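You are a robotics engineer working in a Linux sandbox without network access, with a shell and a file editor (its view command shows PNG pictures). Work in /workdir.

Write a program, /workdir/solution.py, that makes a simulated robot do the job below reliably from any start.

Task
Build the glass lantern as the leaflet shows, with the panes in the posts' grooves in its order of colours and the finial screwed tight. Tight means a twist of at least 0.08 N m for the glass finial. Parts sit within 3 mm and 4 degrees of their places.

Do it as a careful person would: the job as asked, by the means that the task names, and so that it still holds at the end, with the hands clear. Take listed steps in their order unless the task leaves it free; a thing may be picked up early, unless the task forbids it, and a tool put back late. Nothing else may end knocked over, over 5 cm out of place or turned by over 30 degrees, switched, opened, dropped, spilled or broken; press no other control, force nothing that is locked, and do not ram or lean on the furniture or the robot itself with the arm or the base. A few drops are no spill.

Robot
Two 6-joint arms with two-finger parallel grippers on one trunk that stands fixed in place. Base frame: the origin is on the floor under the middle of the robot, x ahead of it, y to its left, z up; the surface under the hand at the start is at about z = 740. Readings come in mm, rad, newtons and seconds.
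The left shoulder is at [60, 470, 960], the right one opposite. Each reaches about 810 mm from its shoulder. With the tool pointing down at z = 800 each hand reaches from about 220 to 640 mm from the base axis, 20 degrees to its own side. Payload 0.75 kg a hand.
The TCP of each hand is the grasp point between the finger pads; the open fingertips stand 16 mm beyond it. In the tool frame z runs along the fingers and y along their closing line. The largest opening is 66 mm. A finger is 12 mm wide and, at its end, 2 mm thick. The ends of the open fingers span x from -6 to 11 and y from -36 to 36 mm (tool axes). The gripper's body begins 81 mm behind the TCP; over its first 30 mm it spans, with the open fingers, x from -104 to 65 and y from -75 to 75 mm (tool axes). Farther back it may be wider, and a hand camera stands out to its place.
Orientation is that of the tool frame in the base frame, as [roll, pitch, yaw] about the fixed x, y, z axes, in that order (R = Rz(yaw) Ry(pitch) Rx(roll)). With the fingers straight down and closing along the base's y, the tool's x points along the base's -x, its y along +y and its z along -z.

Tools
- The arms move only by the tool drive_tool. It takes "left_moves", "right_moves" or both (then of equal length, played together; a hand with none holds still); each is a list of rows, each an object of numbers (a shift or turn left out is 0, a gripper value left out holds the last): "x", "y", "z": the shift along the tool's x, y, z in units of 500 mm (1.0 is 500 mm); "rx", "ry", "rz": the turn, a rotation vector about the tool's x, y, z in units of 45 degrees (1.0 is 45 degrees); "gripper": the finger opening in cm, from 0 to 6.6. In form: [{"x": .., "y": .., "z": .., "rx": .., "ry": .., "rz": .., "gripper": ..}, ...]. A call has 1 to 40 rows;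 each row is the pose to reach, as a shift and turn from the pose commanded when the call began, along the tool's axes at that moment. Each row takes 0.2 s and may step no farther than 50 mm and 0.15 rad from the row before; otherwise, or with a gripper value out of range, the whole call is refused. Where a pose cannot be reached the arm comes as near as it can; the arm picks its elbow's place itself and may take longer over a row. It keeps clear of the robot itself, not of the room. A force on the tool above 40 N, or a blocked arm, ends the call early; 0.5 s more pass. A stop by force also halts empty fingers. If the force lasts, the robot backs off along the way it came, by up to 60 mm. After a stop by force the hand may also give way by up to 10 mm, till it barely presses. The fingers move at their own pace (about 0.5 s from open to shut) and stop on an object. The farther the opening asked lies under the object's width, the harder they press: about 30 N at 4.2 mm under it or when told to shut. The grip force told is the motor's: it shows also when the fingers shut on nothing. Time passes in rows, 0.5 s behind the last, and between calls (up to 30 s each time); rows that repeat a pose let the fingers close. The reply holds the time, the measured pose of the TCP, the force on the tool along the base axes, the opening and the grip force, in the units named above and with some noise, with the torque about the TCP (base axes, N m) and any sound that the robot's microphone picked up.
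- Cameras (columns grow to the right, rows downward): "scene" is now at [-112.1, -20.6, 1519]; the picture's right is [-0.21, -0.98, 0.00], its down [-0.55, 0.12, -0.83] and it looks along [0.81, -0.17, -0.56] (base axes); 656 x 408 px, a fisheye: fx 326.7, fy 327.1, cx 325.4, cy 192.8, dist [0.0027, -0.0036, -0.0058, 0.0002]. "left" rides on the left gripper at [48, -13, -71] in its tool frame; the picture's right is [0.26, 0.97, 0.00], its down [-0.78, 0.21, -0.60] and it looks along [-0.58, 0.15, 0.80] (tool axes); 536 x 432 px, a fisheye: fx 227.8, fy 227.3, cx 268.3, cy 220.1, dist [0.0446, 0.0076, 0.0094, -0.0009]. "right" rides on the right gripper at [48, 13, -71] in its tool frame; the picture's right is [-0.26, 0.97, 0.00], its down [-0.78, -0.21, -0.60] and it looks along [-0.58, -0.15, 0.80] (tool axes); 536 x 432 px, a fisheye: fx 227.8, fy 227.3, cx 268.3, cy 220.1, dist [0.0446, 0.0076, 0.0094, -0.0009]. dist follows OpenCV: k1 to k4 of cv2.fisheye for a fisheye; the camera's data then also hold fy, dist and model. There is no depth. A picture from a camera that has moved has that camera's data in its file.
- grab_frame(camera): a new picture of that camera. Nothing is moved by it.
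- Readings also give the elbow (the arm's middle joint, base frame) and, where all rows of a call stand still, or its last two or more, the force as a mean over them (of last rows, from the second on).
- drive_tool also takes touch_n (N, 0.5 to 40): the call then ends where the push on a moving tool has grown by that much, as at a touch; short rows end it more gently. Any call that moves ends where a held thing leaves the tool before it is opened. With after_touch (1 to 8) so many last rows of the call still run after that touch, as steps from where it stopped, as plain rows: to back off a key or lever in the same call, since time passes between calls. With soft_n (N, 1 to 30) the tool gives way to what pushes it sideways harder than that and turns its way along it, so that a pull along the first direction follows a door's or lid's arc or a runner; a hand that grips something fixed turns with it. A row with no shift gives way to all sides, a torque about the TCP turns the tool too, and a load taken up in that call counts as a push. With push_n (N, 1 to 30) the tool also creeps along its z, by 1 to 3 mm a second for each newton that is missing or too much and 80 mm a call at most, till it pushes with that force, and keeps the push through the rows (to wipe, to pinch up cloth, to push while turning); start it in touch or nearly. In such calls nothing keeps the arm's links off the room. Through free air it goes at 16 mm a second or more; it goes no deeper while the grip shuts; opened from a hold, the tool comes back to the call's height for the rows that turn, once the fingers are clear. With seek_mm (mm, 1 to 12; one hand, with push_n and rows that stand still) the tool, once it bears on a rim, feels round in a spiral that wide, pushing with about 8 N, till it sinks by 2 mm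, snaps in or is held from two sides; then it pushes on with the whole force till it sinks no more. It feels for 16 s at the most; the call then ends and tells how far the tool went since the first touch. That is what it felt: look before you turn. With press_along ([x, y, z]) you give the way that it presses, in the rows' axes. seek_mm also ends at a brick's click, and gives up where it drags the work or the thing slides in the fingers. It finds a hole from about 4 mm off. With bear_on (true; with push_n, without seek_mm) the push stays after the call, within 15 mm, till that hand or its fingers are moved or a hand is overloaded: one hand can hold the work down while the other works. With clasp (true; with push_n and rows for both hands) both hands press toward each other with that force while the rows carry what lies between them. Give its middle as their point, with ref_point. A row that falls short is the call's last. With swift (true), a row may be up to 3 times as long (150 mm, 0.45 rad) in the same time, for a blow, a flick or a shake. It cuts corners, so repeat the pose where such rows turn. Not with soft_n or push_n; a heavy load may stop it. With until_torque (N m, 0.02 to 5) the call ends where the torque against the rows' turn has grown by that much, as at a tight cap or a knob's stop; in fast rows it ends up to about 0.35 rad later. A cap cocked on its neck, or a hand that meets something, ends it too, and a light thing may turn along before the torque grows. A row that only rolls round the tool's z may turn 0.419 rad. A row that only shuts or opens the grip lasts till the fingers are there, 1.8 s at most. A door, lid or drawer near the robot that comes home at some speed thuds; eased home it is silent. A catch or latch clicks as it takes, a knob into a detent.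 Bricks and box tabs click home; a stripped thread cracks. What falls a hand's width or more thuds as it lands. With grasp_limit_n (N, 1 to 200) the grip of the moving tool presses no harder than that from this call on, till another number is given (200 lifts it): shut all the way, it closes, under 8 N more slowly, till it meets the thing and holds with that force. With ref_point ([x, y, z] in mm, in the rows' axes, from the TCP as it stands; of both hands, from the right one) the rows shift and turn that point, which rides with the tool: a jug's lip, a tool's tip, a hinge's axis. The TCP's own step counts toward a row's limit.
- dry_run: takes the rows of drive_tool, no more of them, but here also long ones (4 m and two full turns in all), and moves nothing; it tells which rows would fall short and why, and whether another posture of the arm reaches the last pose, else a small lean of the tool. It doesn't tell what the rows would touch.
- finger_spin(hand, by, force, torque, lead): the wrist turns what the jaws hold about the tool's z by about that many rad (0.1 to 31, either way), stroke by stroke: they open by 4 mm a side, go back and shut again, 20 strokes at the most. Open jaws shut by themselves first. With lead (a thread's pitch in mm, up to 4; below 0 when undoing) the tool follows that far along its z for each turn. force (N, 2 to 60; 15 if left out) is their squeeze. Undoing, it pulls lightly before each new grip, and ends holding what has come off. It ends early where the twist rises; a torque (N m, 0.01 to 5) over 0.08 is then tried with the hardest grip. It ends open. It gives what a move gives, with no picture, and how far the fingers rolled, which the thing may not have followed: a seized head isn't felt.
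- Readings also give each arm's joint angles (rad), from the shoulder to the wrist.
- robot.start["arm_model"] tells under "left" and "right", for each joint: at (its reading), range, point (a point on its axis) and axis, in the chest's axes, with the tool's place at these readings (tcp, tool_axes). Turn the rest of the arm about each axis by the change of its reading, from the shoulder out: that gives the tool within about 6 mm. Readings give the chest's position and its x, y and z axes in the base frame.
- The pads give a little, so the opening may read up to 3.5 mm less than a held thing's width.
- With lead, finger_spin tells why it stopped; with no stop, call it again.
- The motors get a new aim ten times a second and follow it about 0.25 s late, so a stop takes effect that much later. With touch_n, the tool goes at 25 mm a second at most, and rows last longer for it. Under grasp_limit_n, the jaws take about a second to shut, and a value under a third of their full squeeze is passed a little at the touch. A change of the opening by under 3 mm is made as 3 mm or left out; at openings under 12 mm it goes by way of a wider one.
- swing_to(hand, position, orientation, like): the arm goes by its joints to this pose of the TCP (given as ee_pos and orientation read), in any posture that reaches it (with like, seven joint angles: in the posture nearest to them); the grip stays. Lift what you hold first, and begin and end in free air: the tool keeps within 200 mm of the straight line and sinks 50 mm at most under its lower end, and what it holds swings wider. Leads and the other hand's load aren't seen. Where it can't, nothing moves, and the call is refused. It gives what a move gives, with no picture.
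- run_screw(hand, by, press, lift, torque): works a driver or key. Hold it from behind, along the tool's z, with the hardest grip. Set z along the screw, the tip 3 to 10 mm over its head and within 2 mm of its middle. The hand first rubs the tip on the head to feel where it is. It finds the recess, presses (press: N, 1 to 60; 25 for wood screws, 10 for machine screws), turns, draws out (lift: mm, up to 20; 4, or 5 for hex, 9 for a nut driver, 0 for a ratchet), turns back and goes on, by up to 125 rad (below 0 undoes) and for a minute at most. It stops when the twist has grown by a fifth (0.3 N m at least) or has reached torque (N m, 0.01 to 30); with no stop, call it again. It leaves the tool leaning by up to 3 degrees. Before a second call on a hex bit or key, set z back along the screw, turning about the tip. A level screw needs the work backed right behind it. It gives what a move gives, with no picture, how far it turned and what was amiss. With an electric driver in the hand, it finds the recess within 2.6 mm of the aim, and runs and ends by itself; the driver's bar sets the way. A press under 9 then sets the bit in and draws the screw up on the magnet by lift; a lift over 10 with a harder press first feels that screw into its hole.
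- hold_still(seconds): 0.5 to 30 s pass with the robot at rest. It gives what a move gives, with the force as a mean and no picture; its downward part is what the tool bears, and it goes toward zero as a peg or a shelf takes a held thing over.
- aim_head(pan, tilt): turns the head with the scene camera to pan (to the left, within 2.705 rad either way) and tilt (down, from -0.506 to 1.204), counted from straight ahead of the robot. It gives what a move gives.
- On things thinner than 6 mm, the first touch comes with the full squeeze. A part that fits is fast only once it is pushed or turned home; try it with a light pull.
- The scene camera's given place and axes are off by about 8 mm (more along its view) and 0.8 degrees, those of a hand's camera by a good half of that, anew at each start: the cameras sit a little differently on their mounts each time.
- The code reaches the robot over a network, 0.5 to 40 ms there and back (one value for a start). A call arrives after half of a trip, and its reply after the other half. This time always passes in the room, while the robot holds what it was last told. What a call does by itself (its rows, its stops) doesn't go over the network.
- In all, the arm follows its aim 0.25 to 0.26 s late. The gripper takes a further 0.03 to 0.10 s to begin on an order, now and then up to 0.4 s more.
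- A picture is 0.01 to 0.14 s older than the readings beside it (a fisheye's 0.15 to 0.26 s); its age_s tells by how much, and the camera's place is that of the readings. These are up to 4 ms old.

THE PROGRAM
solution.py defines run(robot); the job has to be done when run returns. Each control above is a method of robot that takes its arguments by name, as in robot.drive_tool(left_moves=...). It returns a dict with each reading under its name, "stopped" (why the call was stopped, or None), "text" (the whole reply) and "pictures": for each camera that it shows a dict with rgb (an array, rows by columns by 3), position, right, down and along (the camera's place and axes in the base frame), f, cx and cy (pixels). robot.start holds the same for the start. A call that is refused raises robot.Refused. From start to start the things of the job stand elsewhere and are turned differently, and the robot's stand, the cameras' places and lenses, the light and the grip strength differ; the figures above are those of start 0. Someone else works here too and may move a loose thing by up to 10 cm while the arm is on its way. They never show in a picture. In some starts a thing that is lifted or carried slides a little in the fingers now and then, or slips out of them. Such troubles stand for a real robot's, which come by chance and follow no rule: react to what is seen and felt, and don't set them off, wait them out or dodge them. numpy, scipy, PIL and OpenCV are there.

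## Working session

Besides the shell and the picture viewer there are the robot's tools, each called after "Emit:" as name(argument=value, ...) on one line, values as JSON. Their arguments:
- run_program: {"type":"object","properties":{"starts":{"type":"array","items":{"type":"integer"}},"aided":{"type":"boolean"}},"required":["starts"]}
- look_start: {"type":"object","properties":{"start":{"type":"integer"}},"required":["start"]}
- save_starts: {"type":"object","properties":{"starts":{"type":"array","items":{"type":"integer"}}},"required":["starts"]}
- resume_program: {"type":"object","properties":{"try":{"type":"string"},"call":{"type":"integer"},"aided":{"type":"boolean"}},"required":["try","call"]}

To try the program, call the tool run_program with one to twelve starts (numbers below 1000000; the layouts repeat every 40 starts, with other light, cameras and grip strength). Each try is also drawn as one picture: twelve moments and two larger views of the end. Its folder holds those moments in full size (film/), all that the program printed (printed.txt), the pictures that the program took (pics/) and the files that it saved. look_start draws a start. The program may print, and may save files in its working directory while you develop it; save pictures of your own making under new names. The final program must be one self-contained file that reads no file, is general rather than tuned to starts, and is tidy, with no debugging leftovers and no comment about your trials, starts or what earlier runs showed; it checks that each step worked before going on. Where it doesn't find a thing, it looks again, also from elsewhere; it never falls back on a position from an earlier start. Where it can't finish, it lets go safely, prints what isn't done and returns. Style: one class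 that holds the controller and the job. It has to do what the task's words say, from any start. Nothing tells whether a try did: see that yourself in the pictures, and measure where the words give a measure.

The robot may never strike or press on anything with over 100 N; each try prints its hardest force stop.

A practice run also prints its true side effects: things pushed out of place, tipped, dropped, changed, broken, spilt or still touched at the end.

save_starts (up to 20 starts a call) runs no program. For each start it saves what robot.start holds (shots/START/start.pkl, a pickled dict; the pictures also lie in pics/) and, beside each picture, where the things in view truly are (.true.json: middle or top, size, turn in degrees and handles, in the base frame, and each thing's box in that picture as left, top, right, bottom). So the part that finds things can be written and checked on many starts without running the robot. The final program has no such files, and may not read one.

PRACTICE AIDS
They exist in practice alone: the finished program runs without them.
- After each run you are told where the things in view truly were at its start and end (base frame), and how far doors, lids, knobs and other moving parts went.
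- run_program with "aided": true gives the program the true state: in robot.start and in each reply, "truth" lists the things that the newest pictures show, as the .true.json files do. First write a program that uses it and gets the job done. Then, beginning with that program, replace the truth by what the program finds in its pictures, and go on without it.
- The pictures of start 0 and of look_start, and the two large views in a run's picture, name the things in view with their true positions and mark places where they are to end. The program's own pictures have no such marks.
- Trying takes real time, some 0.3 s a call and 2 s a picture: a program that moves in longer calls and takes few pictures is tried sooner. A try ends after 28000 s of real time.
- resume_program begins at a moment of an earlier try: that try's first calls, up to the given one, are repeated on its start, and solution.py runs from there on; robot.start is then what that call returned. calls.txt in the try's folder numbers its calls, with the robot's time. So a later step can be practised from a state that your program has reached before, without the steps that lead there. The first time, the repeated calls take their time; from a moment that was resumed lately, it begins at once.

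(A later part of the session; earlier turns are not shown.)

View /workdir/tmp/m.png

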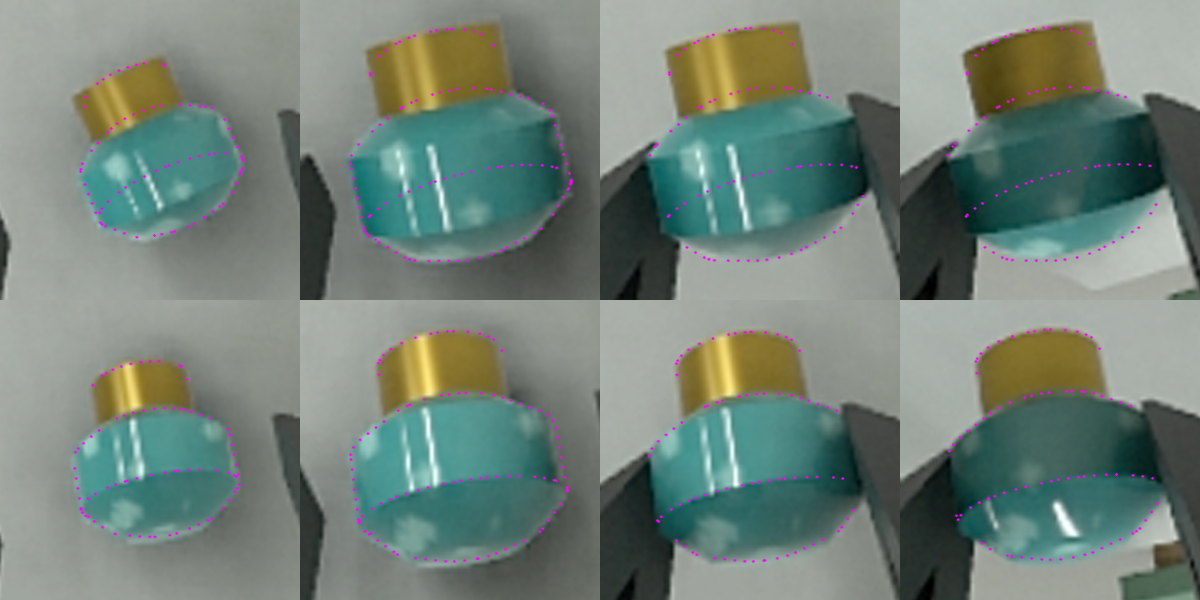

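```bash
cd /workdir; ls; ls dev src tmp | head -150; wc -l src/*
```

```text
__pycache__
dev
pics
runs
shots
solution.py
src
start0
tmp
dev:
a1.py
a2.py
a3.py
a4.py
a5.py
a6.py
a7.py
a8.py
a9.py
b1.py
b2.py
b3.py
b4.py
b5.py
ba.py
base.py
dbg.py
dk.py
e1.py
e10.py
e11.py
e12.py
e2.py
e3.py
e4.py
e5.py
e6.py
e7.py
e8.py
e9.py
ed.py
f1.py
f2.py
f3.py
f4.py
f5.py
f6.py
f7.py
f8.py
f9.py
final.py
fing.py
fronts.json
g1.py
g2.py
g3.py
h1.py
k1.py
lay.py
layouts.json
lg.sh
mk.sh
mock.py
montage.py
o1.py
o2.py
o3.py
o4.py
off.py
p1.py
p2.py
p3.py
p3s.sh
p4.py
p5.py
p6.py
p7.py
plot.py
q1.py
q2.py
q3.py
q4.py
res.sh
rv.py
s1.py
s2.py
s3.py
sf.py
sh.py
shm.py
st.py
t1.py
tab.py
tr.py
v1.py
vis.py
w1.py
x1.py
x10.py
x11.py
x12.py
x13.py
x14.py
x15.py
x2.py
x3.py
x4.py
x5.py
x6.py
x7.py
x8.py
x9.py
xc.py
z1.py

src:
a_head.py
b_state.py
c_vision.py
d_move.py
e_plan.py
f_find.py
g_handle.py
h_job.py

tmp:
ba.pkl
case0.pkl
case1.pkl
case10.pkl
case100.pkl
case101.pkl
case102.pkl
case103.pkl
case104.pkl
case105.pkl
case106.pkl
case107.pkl
case108.pkl
case109.pkl
case11.pkl
case110.pkl
case111.pkl
case112.pkl
case113.pkl
case114.pkl
case115.pkl
case116.pkl
case117.pkl
case118.pkl
case119.pkl
case12.pkl
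case120.pkl
case121.pkl
case122.pkl
case123.pkl
case124.pkl
case125.pkl
case126.pkl
  393 src/a_head.py
  159 src/b_state.py
  321 src/c_vision.py
  168 src/d_move.py
  286 src/e_plan.py
  138 src/f_find.py
  325 src/g_handle.py
   59 src/h_job.py
 1849 total
```

```bash
cd /workdir; cat src/a_head* src/b_state*
```

```text
"""Builds the glass lantern: tea light, four posts, four panes, roof and finial.

The arms are soft and read some degrees off, so one Kalman filter holds the pose of every
part together with the errors of joints and cameras.  It is fed by fitting edge models of
the parts to the pictures.  The last millimetre of each fit is found by touch.
Units: mm, rad, N.  Poses are 4x4 matrices; a part's origin is the middle of its foot.
"""
from collections import Counter
from contextlib import contextmanager
from functools import cache
from itertools import permutations, product
from types import SimpleNamespace

import cv2
import numpy as np
from scipy.spatial import ConvexHull
from scipy.spatial.transform import Rotation

SIDE = {"left": 1, "right": -1}
TOOLS = [f"{hand} tool" for hand in SIDE]
TABLE = 740.0
QUARTER = np.pi / 2

# The arms: link lengths, joint limits with a reserve, how far each joint sags and sticks, and N mm per rad.
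SHOULDER, UPPER_ARM, FOREARM, HAND = (60.0, 470.0, 960.0), (59.5, 0.0, 300.0), 300.0, 199.8
JOINT_LOW = np.array([-2.0, -1.5, 0.38, -2.7, 0.18, -2.95])
JOINT_HIGH = np.array([2.4, 1.2, 2.9, 2.7, 2.15, 2.95])
SAG = np.array([0.0, 0.020, 0.009, 0.0, 0.0, 0.0])
STICK = np.array([0.0045, 0.012, 0.006, 0.0015, 0.0015, 0.0035])
STIFFNESS = np.array([80e3, 230e3, 170e3, 85e3, 100e3, 25e3])
OPEN = 66.0
PAD, LOW_PAD = (2.5, 0.0, 8.0), (3.0, 0.0, 12.0)

# Edges of one finger that its own camera sees (tool axes, y from the pad).
FINGER_EDGES = np.array([
    [[6.1, 0.17, 16.86], [-0.35, 0.04, 16.58]], [[-3.08, 0.41, 13.1], [-24.94, 6.37, -48.7]],
    [[8.22, 3.3, 14.78], [17.74, 22.78, -31.64]], [[9.08, 6.48, -40.32], [6.63, 4.29, -25.24]],
    [[11.2, 6.74, -44.32], [17.4, 7.38, -50.85]], [[14.31, 7.75, -55.22], [6.66, 7.72, -55.23]]])

# The parts.
PLINTH_HEIGHT, SOCKET, TENON, POST_LENGTH = 24.0, 43.0, 14.0, 129.0
PANE_WIDTH, PANE_HEIGHT, SKIRT, BOSS, STUD = 77.0, 113.0, 8.0, 43.0, 8.0
# The finial: its height on the roof when home, the thread's length, the twist to reach (N m), half a wrist stroke.
FINIAL_HOME, THREAD, TWIST, STROKE = 45.5, 6.5, 0.15, 2.8
POSTS = [f"post {i}" for i in range(4)]
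PANES = [f"pane {i}" for i in range(4)]
LARGE, SMALL = ("plinth", "roof", "pane stand", "post stand"), ("tea light", "finial")
LOOSE = ("roof", "tea light", "finial")
# Places on the table that are kept free, and for what.
PLACES = {"site": "plinth", "stand's home": "pane stand", "stand's goal": "pane stand"}
# How a part may come to rest after a fall: the height of what it is on, and its tilt.
RESTS = {"finial": ((0, 1.15), (0, np.pi)), "tea light": ((PLINTH_HEIGHT, 0), (0, QUARTER)), "roof": ((135, 0),),
         "post": ((8, 0), (8, 0.4), (0, 1.35), (0, QUARTER)), "pane": ((6, 0), (PLINTH_HEIGHT, 0))}
# The leaflet: colours round the lantern, anticlockwise from above, and the order of fitting.
AROUND = ("teal", "yellow", "red", "blue")
FITTING = ("blue", "red", "yellow", "teal")

# Colours against the table's white, as logs: brightness, red / green, green / blue; mean and spread.
COLOURS = {
    "walnut": ((-0.85, 0.27, 0.24), (0.25, 0.08, 0.10)),
    "oak": ((-0.60, 0.23, 0.40), (0.35, 0.09, 0.14)),
    "pine": ((-0.35, 0.17, 0.30), (0.25, 0.07, 0.10)),
    "slate": ((-1.15, 0.00, -0.02), (0.30, 0.07, 0.08)),
    "ivory": ((0.08, 0.04, 0.08), (0.10, 0.04, 0.05)),
    "flame": ((-0.35, 0.22, 0.70), (0.35, 0.15, 0.40)),
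    "brass": ((-0.70, 0.22, 0.85), (0.70, 0.12, 0.35)),
    "yellow": ((-0.50, 0.21, 0.85), (0.35, 0.12, 0.25)),
    "red": ((-1.15, 0.90, 0.42), (0.40, 0.35, 0.25)),
    "blue": ((-0.75, -0.22, -0.55), (0.40, 0.20, 0.30)),
    "teal": ((-0.55, -0.70, 0.03), (0.45, 0.35, 0.13)),
}


class Setback(Exception):
    """A step did not work."""


def frame(p=(0, 0, 0), turn=(0, 0, 0)):
    """Pose from a position and a rotation vector; both may be stacked."""
    p, turn = np.broadcast_arrays(np.asarray(p, float), np.asarray(turn, float))
    m = np.zeros(p.shape[:-1] + (4, 4))
    m[..., :3, :3], m[..., :3, 3], m[..., 3, 3] = Rotation.from_rotvec(turn.copy()).as_matrix(), p, 1
    return m


def upright(x=0.0, y=0.0, z=0.0, yaw=0.0):
    """Level pose from a position and a heading, or a stack of them."""
    x, y, z, yaw = np.broadcast_arrays(x, y, z, yaw)
    return frame(np.stack([x, y, z], -1), yaw[..., None] * np.array([0.0, 0.0, 1.0]))


def twist(v):
    return frame(v[..., :3], v[..., 3:])


def untwist(m):
    return np.r_[m[:3, 3], Rotation.from_matrix(m[:3, :3]).as_rotvec()]


def inv(m):
    return np.linalg.inv(m)


def carry(m, points):
    return points @ np.swapaxes(m[..., :3, :3], -1, -2) + m[..., None, :3, 3]


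def adjoint(m):
    out = np.zeros((6, 6))
    out[:3, :3] = out[3:, 3:] = m[:3, :3]
    out[:3, 3:] = np.cross(m[:3, 3], m[:3, :3].T).T
    return out


def spin(axis, angle):
    """Rotation matrix about x, y or z (0, 1, 2)."""
    i, j, m = (axis + 1) % 3, (axis + 2) % 3, np.eye(3)
    m[i, i] = m[j, j] = np.cos(angle)
    m[j, i], m[i, j] = np.sin(angle), -np.sin(angle)
    return m


def heading(m):
    return np.arctan2(m[1, 0], m[0, 0])


def wrap(angle, period=2 * np.pi):
    return (angle + period / 2) % period - period / 2


def forward(hand, q):
    """Tool pose, and a point on and the direction of each joint's axis."""
    s, r, p = -SIDE[hand], np.eye(3), np.multiply(SHOULDER, (1, SIDE[hand], 1))
    links = ((2, s, (0, 0, 0)), (1, 1, UPPER_ARM), (1, 1, (0, 0, FOREARM)),
             (2, s, (0, 0, 0)), (1, 1, (0, 0, 0)), (2, s, (0, 0, HAND)))
    points, axes, tool = [], [], np.eye(4)
    for angle, (axis, sign, link) in zip(q, links):
        points.append(p)
        axes.append(sign * r[:, axis])
        r = r @ spin(axis, sign * angle)
        p = p + r @ link
    tool[:3, :3], tool[:3, 3] = r, p
    return tool, np.array(points), np.array(axes)


def inverse(hand, tool):
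    """Joint angles (elbow up) for a tool pose, or for a stack of them; out of reach the arm is stretched."""
    s, upper, bend = -SIDE[hand], np.hypot(UPPER_ARM[0], UPPER_ARM[2]), np.arctan2(UPPER_ARM[0], UPPER_ARM[2])
    x, y, z = (tool[..., :3, 3] - HAND * tool[..., :3, 2] - np.multiply(SHOULDER, (1, SIDE[hand], 1))).T
    elbow = np.arccos(np.clip((x * x + y * y + z * z - upper ** 2 - FOREARM ** 2) / (2 * upper * FOREARM), -1, 1))
    waist = np.arctan2(y, x)
    lift = np.arctan2(np.hypot(x, y), z) - np.arctan2(FOREARM * np.sin(elbow), upper + FOREARM * np.cos(elbow))
    a, b, c = (tool[..., i, :3].T for i in range(3))
    a, b = np.cos(waist) * a + np.sin(waist) * b, np.cos(waist) * b - np.sin(waist) * a
    a, c = np.cos(lift + elbow) * a - np.sin(lift + elbow) * c, np.sin(lift + elbow) * a + np.cos(lift + elbow) * c
    return np.array([s * waist, lift - bend, elbow + bend, s * np.arctan2(b[2], a[2]),
                     np.arccos(np.clip(c[2], -1, 1)), s * np.arctan2(c[1], -c[0])]).T


def mount(hand):
    """Where a hand's camera is meant to sit on the tool."""
    s, m = SIDE[hand], frame((48, -13 * SIDE[hand], -70.5))
    axes = [[0.2555 * s, -0.7755, -0.578], [0.967, 0.2055 * s, 0.153 * s], [0.0, -0.5975, 0.802]]
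    m[:3, :3] = Rotation.from_matrix(axes).as_matrix()
    return m


def square(hx, hy, z, x=0.0, y=0.0):
    return np.array([(x + hx, y + hy, z), (x - hx, y + hy, z), (x - hx, y - hy, z), (x + hx, y - hy, z)], float)


def circle(r, z):
    a = np.arange(32) * np.pi / 16
    return np.c_[r * np.cos(a), r * np.sin(a), np.full(32, z)]


def grid(*axes):
    return np.array(list(product(*axes)), float)


def rim(corners):
    """The edges round a polygon."""
    return np.stack([corners, np.roll(corners, 1, 0)], 1)


def walls(low, high):
    """The edges of a block between two polygons."""
    return np.r_[rim(low), rim(high), np.stack([low, high], 1)]


def solid(*corners):
    """Convex body: its corners, and its faces as rows (normal, offset)."""
    corners = np.concatenate(corners)
    hull = ConvexHull(corners)
    return SimpleNamespace(corners=corners[hull.vertices], faces=np.unique(hull.equations.round(4), axis=0))


def placed(body, m):
    normals = body.faces[:, :3] @ m[:3, :3].T
    return SimpleNamespace(corners=carry(m, body.corners), faces=np.c_[normals, body.faces[:, 3] - normals @ m[:3, 3]])


def along(edges, weights, count):
    """Points spread over edges in proportion to their weights, and the edges' directions there."""
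    ends = np.cumsum(weights)
    at = (np.arange(count) + 0.5) * ends[-1] / count
    i = np.searchsorted(ends, at)
    run = edges[i, 1] - edges[i, 0]
    return edges[i, 1] - run * ((ends[i] - at) / weights[i])[:, None], run / np.linalg.norm(run, axis=1)[:, None]


def shape(edges, solids, paint, outlines=(), period=2 * np.pi):
    """A part's model.  Paint maps colours to points in the part; outlines are its round bodies."""
    edges = np.concatenate(edges)
    lengths = np.linalg.norm(edges[:, 1] - edges[:, 0], axis=1)
    cloud = np.concatenate([along(edges, lengths, int(lengths.sum() / 6))[0]] + [s.corners for s in solids])
    return SimpleNamespace(edges=edges, solids=solids, paint=paint, outlines=outlines, period=period, cloud=cloud,
                           half=np.ptp(cloud, axis=0) / 2, middle=upright(z=cloud[:, 2].max() / 2))


def resting(model, floor, tilt):
    """A part's pose with this tilt, over a point of the table, with its lowest point this high."""
    tilted = frame(turn=(0, tilt, 0)) @ inv(model.middle)
    return upright(z=TABLE + floor - carry(tilted, model.cloud)[:, 2].min()) @ tilted


def block(hx, hy, height, paint):
    low, high = square(hx, hy, 0), square(hx, hy, height)
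    return shape([walls(low, high)], [solid(low, high)], paint, period=np.pi)


def make_shapes():
    h = PLINTH_HEIGHT
    low, high = square(64, 64, 0), square(64, 64, h)
    sockets = [rim(square(5.9, 5.9, h, x, y)) for x, y, _ in square(SOCKET, SOCKET, 0)]
    ring = [rim(circle(22.4, h + 6)), rim(circle(19.9, h + 6))]
    spots = grid((-54, -27, 0, 27, 54), (-54, -27, 0, 27, 54), (h,))
    plinth = shape([walls(low, high)] + ring + sockets, [solid(low, high)], {"walnut": spots}, period=QUARTER)

    w, g, e = 9.0, 2.7, 4.1
    section = np.array([(w, w), (g, w), (g, e), (-g, e), (-g, w), (-w, w), (-w, -w), (w, -w), (w, -g), (e, -g), (e, g), (w, g)])
    foot, top = (np.c_[section, np.full(12, z)] for z in (TENON, POST_LENGTH))
    tenon, shoulder = (square(5.1, 5.1, 0), square(5.1, 5.1, TENON)), square(w, w, TENON)
    post = shape([rim(top), rim(shoulder), np.stack([foot, top], 1)[[0, 1, 4, 5, 6, 7, 8, 11]], walls(*tenon)],
                 [solid(shoulder, square(w, w, POST_LENGTH)), solid(*tenon)],
                 {"oak": np.r_[grid((-7, 7), (-7, 7), (50, 90, 127)), grid((0,), (0,), (3, 5, 7, 9))]})

    hem, low, high = square(55.4, 55.4, 0), square(58, 58, SKIRT), square(58, 58, 11)
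    flat, boss = square(39.7, 39.7, 23.6), solid(circle(15.9, 23.6), circle(15.9, BOSS))
    roof = shape([rim(hem), walls(low, high), rim(flat), rim(circle(15.9, BOSS))],
                 [solid(hem, hem + (0, 0, SKIRT)), solid(low, high), solid(square(52, 52, 11), flat), boss,
                  solid(square(2, 2, BOSS), square(2, 2, BOSS + STUD))],
                 {"slate": grid((-51, -25, 25, 51), (-51, -25, 25, 51), (11,))}, [boss], QUARTER)

    body = solid(circle(19.2, 0), circle(19.2, 18.2))
    light = shape([rim(circle(19.2, 18.2))], [body, solid(square(3, 3, 18), square(2, 2, 38))],
                  {"ivory": circle(14, 18)[::4], "flame": grid((0,), (0,), (24, 27, 30, 33))}, [body], 0)

    knob = solid(circle(9, 9), circle(14, 12.7), circle(14, 22), circle(10, 26), circle(4, 28))
    finial = shape([rim(circle(8.9, 0)), rim(circle(14, 22))], [knob, solid(circle(8.9, 0), circle(8.9, 9))],
                   {"teal": np.r_[circle(9, 20)[::4], [(0, 0, 23)]], "brass": circle(6, 2)[::6]}, [knob], 0)

    return {"plinth": plinth, "post": post, "roof": roof, "tea light": light, "finial": finial,
            "pane": block(PANE_WIDTH / 2, 2, PANE_HEIGHT, {"glass": grid((-28, 0, 28), (0,), (60, 100))}),
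            "post stand": block(110, 35, 22, {"pine": grid((-100, -55, 0, 55, 100), (-26, 26), (22,))}),
            "pane stand": block(108, 60, 26, {"pine": grid((-100, 0, 100), (-53, 0, 53), (26,))})}


@cache
def finger_solids(opening):
    out = []
    for s in (1, -1):
        blade = np.array([(-2, 0, 17), (7.6, 0, 17), (-2, 2.4, 17), (7.6, 2.4, 17), (-26, 6.5, -53), (11, 6.5, -44),
                          (-26, 26, -40), (19, 25, -36), (19, 7, -53)])
        for corners in (blade, grid((-27, 21), (7, 42), (-38, -81))):
            out.append(solid((corners + (0, opening / 2, 0)) * (1, s, 1)))
    return out


@cache
def gripper_solids(hand, opening):
    rail, bracket = solid(grid((-35, 35), (-75, 75), (-81, -125))), solid(grid((-104, 40), (-30, 30), (-81, -150)))
    camera = solid(carry(mount(hand), grid((-14, 14), (-14, 14), (-22, 4))))
    return finger_solids(opening) + [rail, bracket, camera]


def leaning(tilt):
    """The tool pointing down and this much toward +x, with its camera on the low side."""
    return frame(turn=np.multiply.outer(np.pi - np.asarray(tilt), (0, 1, 0)))


def grasps(height, width, headings, tilts, best, shifts=0, pad=PAD):
    """Ways to take a part at this height, with a shift from its middle for each tilt: tool poses in its frame, and costs."""
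    turn, tilt = grid(np.arange(headings) * 2 * np.pi / headings, tilts).T
    poses = upright(z=height, yaw=turn) @ upright(np.resize(shifts, len(tilt))) @ leaning(tilt) @ inv(frame(pad))
    return SimpleNamespace(poses=poses, cost=0.6 * np.square(tilt - best), width=width,
                           opening=min(width + 20, OPEN) if width else OPEN)


def is_poised(tools):
    """Which tool poses come from above, with the fingers closing level and the gripper's body off the table."""
    return (tools[..., 2, 2] < 0) & (np.abs(tools[..., 2, :2] + (0.07, 0)) < (0.74, 0.3)).all(-1)


def worth(ease, options):
    """How good grasps are that leave the joints this much ease; -1 if out of reach."""
    return np.where(ease > 0.03, np.minimum(ease, 3 * ease - 0.3) - options.cost, -1)


def loss(score):
    return np.square(0.55 - score)


def held_at(options, places):
    """The same grasps about each of several places in a part."""
    return SimpleNamespace(poses=(places[:, None] @ options.poses).reshape(-1, 4, 4), cost=np.tile(options.cost, len(places)),
                           width=options.width, opening=options.opening)


def pickups(heights, width, headings):
    """Ways to take a fallen part: square to its axis, at one of these heights and with any lean."""
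    tilts = np.arange(0.45, 2.6, 0.075)
    options = grasps(0, width, headings, np.r_[tilts, -tilts], 0, pad=LOW_PAD)
    options.opening = width + 14
    return held_at(options, upright(z=heights))


def make_grasps():
    tilts = np.array([0, 0.15, 0.3, 0.45, 0.6, 0.68, 0.75, 0.83, 0.9])
    return {"plinth": grasps(PLINTH_HEIGHT + 4, 45, 12, tilts, 0.1, pad=(4, 0, 14)),
            "tea light": grasps(16, 38, 24, tilts, 0.1, pad=(3, 0, 10)),
            "post": grasps(POST_LENGTH - 21, 18, 4, tilts, 0.2),
            "pane": grasps(PANE_HEIGHT - 17, 4, 2, tilts[:8], 0.15, np.maximum(50 * tilts[:8] - 27, 0)),
            "roof": grasps(36, 32, 12, tilts, 0.1),
            "finial": grasps(18, 28, 24, tilts, 0.0, pad=(2, 0, 11)),
            "fallen post": pickups((82, 108, 56, 30), 18, 4),
            "fallen tea light": pickups((11,), 38, 12),
            "fallen finial": pickups((17,), 28, 12),
            "raising": grasps(POST_LENGTH - 21, 18, 4, tilts[4:], 0.6, pad=LOW_PAD),
            "screwing": grasps(17, 28, 24, (0,), 0.0, pad=(0, 0, 8)),
            "pulling": grasps(55, 4, 1, tilts[3:7], 0.5, -22),
            "pushing": grasps(13, 0, 1, tilts[2:7], 0.4, -5, pad=(-2, 0, 17))}


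QUARTERS = upright(yaw=np.arange(4) * QUARTER)
# The ways round that a post can fill the same room.
POST_WAYS = np.r_[QUARTERS, frame((0, 0, POST_LENGTH + TENON), (0, np.pi, 0)) @ QUARTERS]
# Where the parts belong, in the plinth's frame.
POST_SEATS = QUARTERS @ upright(-SOCKET, -SOCKET, PLINTH_HEIGHT - TENON)
PANE_SEATS = (QUARTERS[:, None] @ upright(0, -SOCKET, PLINTH_HEIGHT) @ QUARTERS[::2]).reshape(8, 4, 4)
ROOF_SEATS = QUARTERS @ upright(z=PLINTH_HEIGHT - TENON + POST_LENGTH - SKIRT)
LIGHT_SEATS = upright(z=PLINTH_HEIGHT, yaw=np.arange(12) * np.pi / 6)
FINIAL_SEATS = LIGHT_SEATS @ upright(z=ROOF_SEATS[0, 2, 3] + FINIAL_HOME - PLINTH_HEIGHT)
# Close fits: their depth, the part's half diagonal, and how it is worked in.
FITS = {"post": SimpleNamespace(depth=TENON, radius=7.3, tilt=0.24, off=-3, on=1, push=1.6, caught=1.5),
        "tea light": SimpleNamespace(depth=6, radius=19.2, tilt=0.1, off=-3, on=1, push=1.6, caught=1.2),
        "roof": SimpleNamespace(depth=SKIRT, radius=76, tilt=0.05, off=5, on=-4, push=0, caught=0)}
SEATS = {"roof": ROOF_SEATS, "tea light": LIGHT_SEATS, "finial": FINIAL_SEATS}


def project(view, points):
    """Fisheye picture coordinates of points in the camera's axes."""
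    r = np.hypot(points[..., 0], points[..., 1]) + 1e-9
    t = np.arctan2(r, points[..., 2])
    k, t2 = view.dist, t * t
    d = t * (1 + t2 * (k[0] + t2 * (k[1] + t2 * (k[2] + t2 * k[3])))) / r
    return points[..., :2] * d[..., None] * view.focal + view.centre


def pixels(view, uv):
    """Row and column of each picture point, held within the picture."""
    uv = np.clip(uv + 0.5, 0, np.array(view.open.shape[::-1]) - 1).astype(int)
    return uv[..., 1], uv[..., 0]


def exposed(eye, points, solids):
    """The points in a body that none of its other solids hides."""
    for body in solids:
        within = (points @ body.faces[:, :3].T + body.faces[:, 3]).max(1) < 0.3
        points = points[within | ~hidden(eye, points, [body], -0.3)]
    return points


def hidden(eye, points, solids, grown):
    """Which points lie behind or in one of the solids, each grown by that much."""
    out, rays = np.zeros(len(points), bool), points - eye
    for body in solids:
        slope = rays @ body.faces[:, :3].T + 1e-12
        t = (grown - body.faces[:, 3] - body.faces[:, :3] @ eye) / slope
        out |= np.where(slope < 0, t, 0).max(1).clip(0) < np.where(slope > 0, t, 1).min(1).clip(None, 1)
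    return out


class LanternBuilder:
    """The controller and the job."""

    def __init__(self, robot):
        self.robot, self.reading = robot, robot.start
        self.random = np.random.default_rng(0)
        self.shapes, self.grasps = make_shapes(), make_grasps()
        self.nodes, self.cov = {}, np.zeros((0, 0))
        self.joints, self.aim, self.opening, self.casts = {}, {}, {}, {}
        self.doubtful, self.seated, self.held = {}, set(), None
        self.front, self.turn, self.moves = None, 0, Counter()
        self.add("head", None, np.eye(4), (0, 0, 0, 0, 0, 0))
        self.add("scene", "head", np.eye(4), (6, 6, 10, 0.012, 0.012, 0.012))
        for hand in SIDE:
            self.add(f"{hand} shoulder", None, np.eye(4), (4, 4, 3, 0.001, 0.001, 0))
            self.add(f"{hand} arm", f"{hand} shoulder", np.eye(4), (0.02, 0.015, 0.015, 0.05, 0.03, 0.03))
            self.nodes[f"{hand} arm"].offset = np.zeros(6)
            self.add(f"{hand} tool", f"{hand} arm", np.eye(4), (0, 0, 0, 0, 0, 0))
            self.add(hand, f"{hand} tool", mount(hand), (3, 3, 5, 0.006, 0.006, 0.006))
        self.take(robot.start)

    # ------------------------------------------------------------------ what is known

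    def add(self, name, parent, pose, sigma, kind=None):
        """Enters a frame, whose pose is relative to its parent, with six uncertainties."""
        slot = slice(len(self.cov), len(self.cov) + 6)
        self.cov = np.pad(self.cov, (0, 6))
        self.nodes[name] = SimpleNamespace(parent=parent, pose=pose, slot=slot, offset=None, colour=None,
                                           kind=kind, shape=self.shapes.get(kind), found=False, visited=[])
        self.loosen(name, sigma)

    def loosen(self, name, sigma):
        slot = self.nodes[name].slot
        self.cov[slot, slot] += np.diag(np.square(sigma) + 1e-12)

    def reset(self, name, parent, pose, sigma):
        """Forgets what was known about a frame."""
        node = self.nodes[name]
        node.parent, node.pose = parent, pose
        self.cov[node.slot], self.cov[:, node.slot] = 0, 0
        self.loosen(name, sigma)

    def pose(self, name):
        if name is None:
            return np.eye(4)
        return self.pose(self.nodes[name].parent) @ self.nodes[name].pose

    def between(self, base, name):
        return inv(self.pose(base)) @ self.pose(name)

    def sensitivity(self, base, name):
        """How the errors in the filter move a frame, in its own axes, against another."""
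        out = np.zeros((6, len(self.cov)))
        for link, sign in ((name, 1), (base, -1)):
            while link is not None:
                node = self.nodes[link]
                if node.offset is None:
                    out[:, node.slot] += sign * adjoint(self.pose(link))
                else:
                    hand = link.split()[0]
                    _, points, axes = forward(hand, self.joints[hand] + node.offset)
                    out[:, node.slot] += sign * adjoint(self.pose(node.parent)) @ np.c_[np.cross(points, axes), axes].T
                link = node.parent
        return adjoint(inv(self.pose(name))) @ out

    def doubt(self, base, name):
        g = self.sensitivity(base, name)
        return g @ self.cov @ g.T

    def observe(self, base, name, pose, sigma):
        """Takes in that one frame has this pose in another."""
        shift = untwist(inv(self.between(base, name)) @ pose)
        self.correct(self.sensitivity(base, name), shift, np.diag(np.square(sigma)))

    def correct(self, g, shift, noise):
        """The filter's update for a measured shift, to which the errors contribute by g."""
        gain = self.cov @ g.T @ np.linalg.inv(g @ self.cov @ g.T + noise)
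        change, keep = gain @ shift, np.eye(len(self.cov)) - gain @ g
        self.cov = keep @ self.cov @ keep.T + gain @ noise @ gain.T
        for node in self.nodes.values():
            if node.offset is None:
                node.pose = node.pose @ twist(change[node.slot])
            else:
                node.offset += change[node.slot]
        self.place_arms()

    def attach(self, name, parent):
        """Lets a part ride with another frame from now on."""
        node, step = self.nodes[name], np.eye(len(self.cov))
        step[node.slot] = self.sensitivity(parent, name)
        node.pose, node.parent = self.between(parent, name), parent
        self.cov = step @ self.cov @ step.T

    def slacken(self, name, play):
        """Allows for a part having slid by about so much.  In a hand it stays midway between the pads, and square to them."""
        node = self.nodes[name]
        self.loosen(name, np.multiply(play, (1, 1, 1, 0.012, 0.012, 0.012)))
        if node.parent in TOOLS:
            closing, middle = node.pose[1, :3], carry(inv(node.pose), np.array([PAD])) * (0, 0, 1)
            face = np.cross((0, 0, 1), closing.round())
            slopes = np.array([np.r_[closing, np.cross(middle[0], closing)], np.r_[0, 0, 0, np.cross(face, closing)]])
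            self.correct(slopes @ self.sensitivity(node.parent, name), [-carry(node.pose, middle)[0, 1], -face @ closing],
                         np.diag(np.square((0.3, 0.009 if name in POSTS + PANES else 1e3))))

    def family(self, name):
        """A part and all that stand in it."""
        return [name] + [m for n, node in self.nodes.items() if node.parent == name for m in self.family(n)]

    @contextmanager
    def imagine(self, name, pose):
        """Lets a part be elsewhere for the length of a thought."""
        node = self.nodes[name]
        kept, node.pose = node.pose, pose
        try:
            yield
        finally:
            node.pose = kept

    def is_fallen(self, name):
        return self.pose(name)[2, 2] < 0.85

    def parts(self, without=()):
        return [n for n, node in self.nodes.items() if node.found and n not in without]

    def place_arms(self):
        for hand in SIDE:
            node = self.nodes[f"{hand} arm"]
            node.pose = forward(hand, self.joints[hand] + node.offset)[0]

    def take(self, reply):
        """Takes in the robot's readings.  An arm that has moved has new play in its joints."""
        self.reading = reply
        for hand in SIDE:
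            tool = frame(reply[f"{hand}_ee_pos"], Rotation.from_euler("xyz", reply[f"{hand}_orientation"]).as_rotvec())
            q = inverse(hand, tool)
            travel = np.abs(q - self.joints.get(hand, q + 1)).max()
            self.joints[hand], self.opening[hand] = q, reply[f"{hand}_grip_width"]
            if travel > 0.003:
                self.reset(f"{hand} tool", f"{hand} arm", np.eye(4), (0.5, 0.5, 0.5, 0.002, 0.002, 0.002))
                self.loosen(f"{hand} arm", np.full(6, 0.0007 * min(1.0, travel) ** 0.5))
        self.place_arms()
        return reply

    def solids(self, names):
        return [placed(body, self.pose(n)) for n in names for body in self.nodes[n].shape.solids]

    def robot_solids(self, camera):
        """What of the robot can block a camera's sight."""
        out = []
        for hand in SIDE:
            tool = self.pose(f"{hand} tool")
            out += [placed(body, tool) for body in finger_solids(self.opening[hand])]
            if hand != camera:
                out += [placed(body, tool) for body in gripper_solids(hand, OPEN)[-3:]]
                _, points, _ = forward(hand, self.joints[hand])
                cube, spine = grid((-45, 45), (-45, 45), (-45, 45)), [*points[1:4], tool[:3, 3] - 130 * tool[:3, 2]]
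                out += [solid(a + cube, b + cube) for a, b in zip(spine, spine[1:])]
        return out
```

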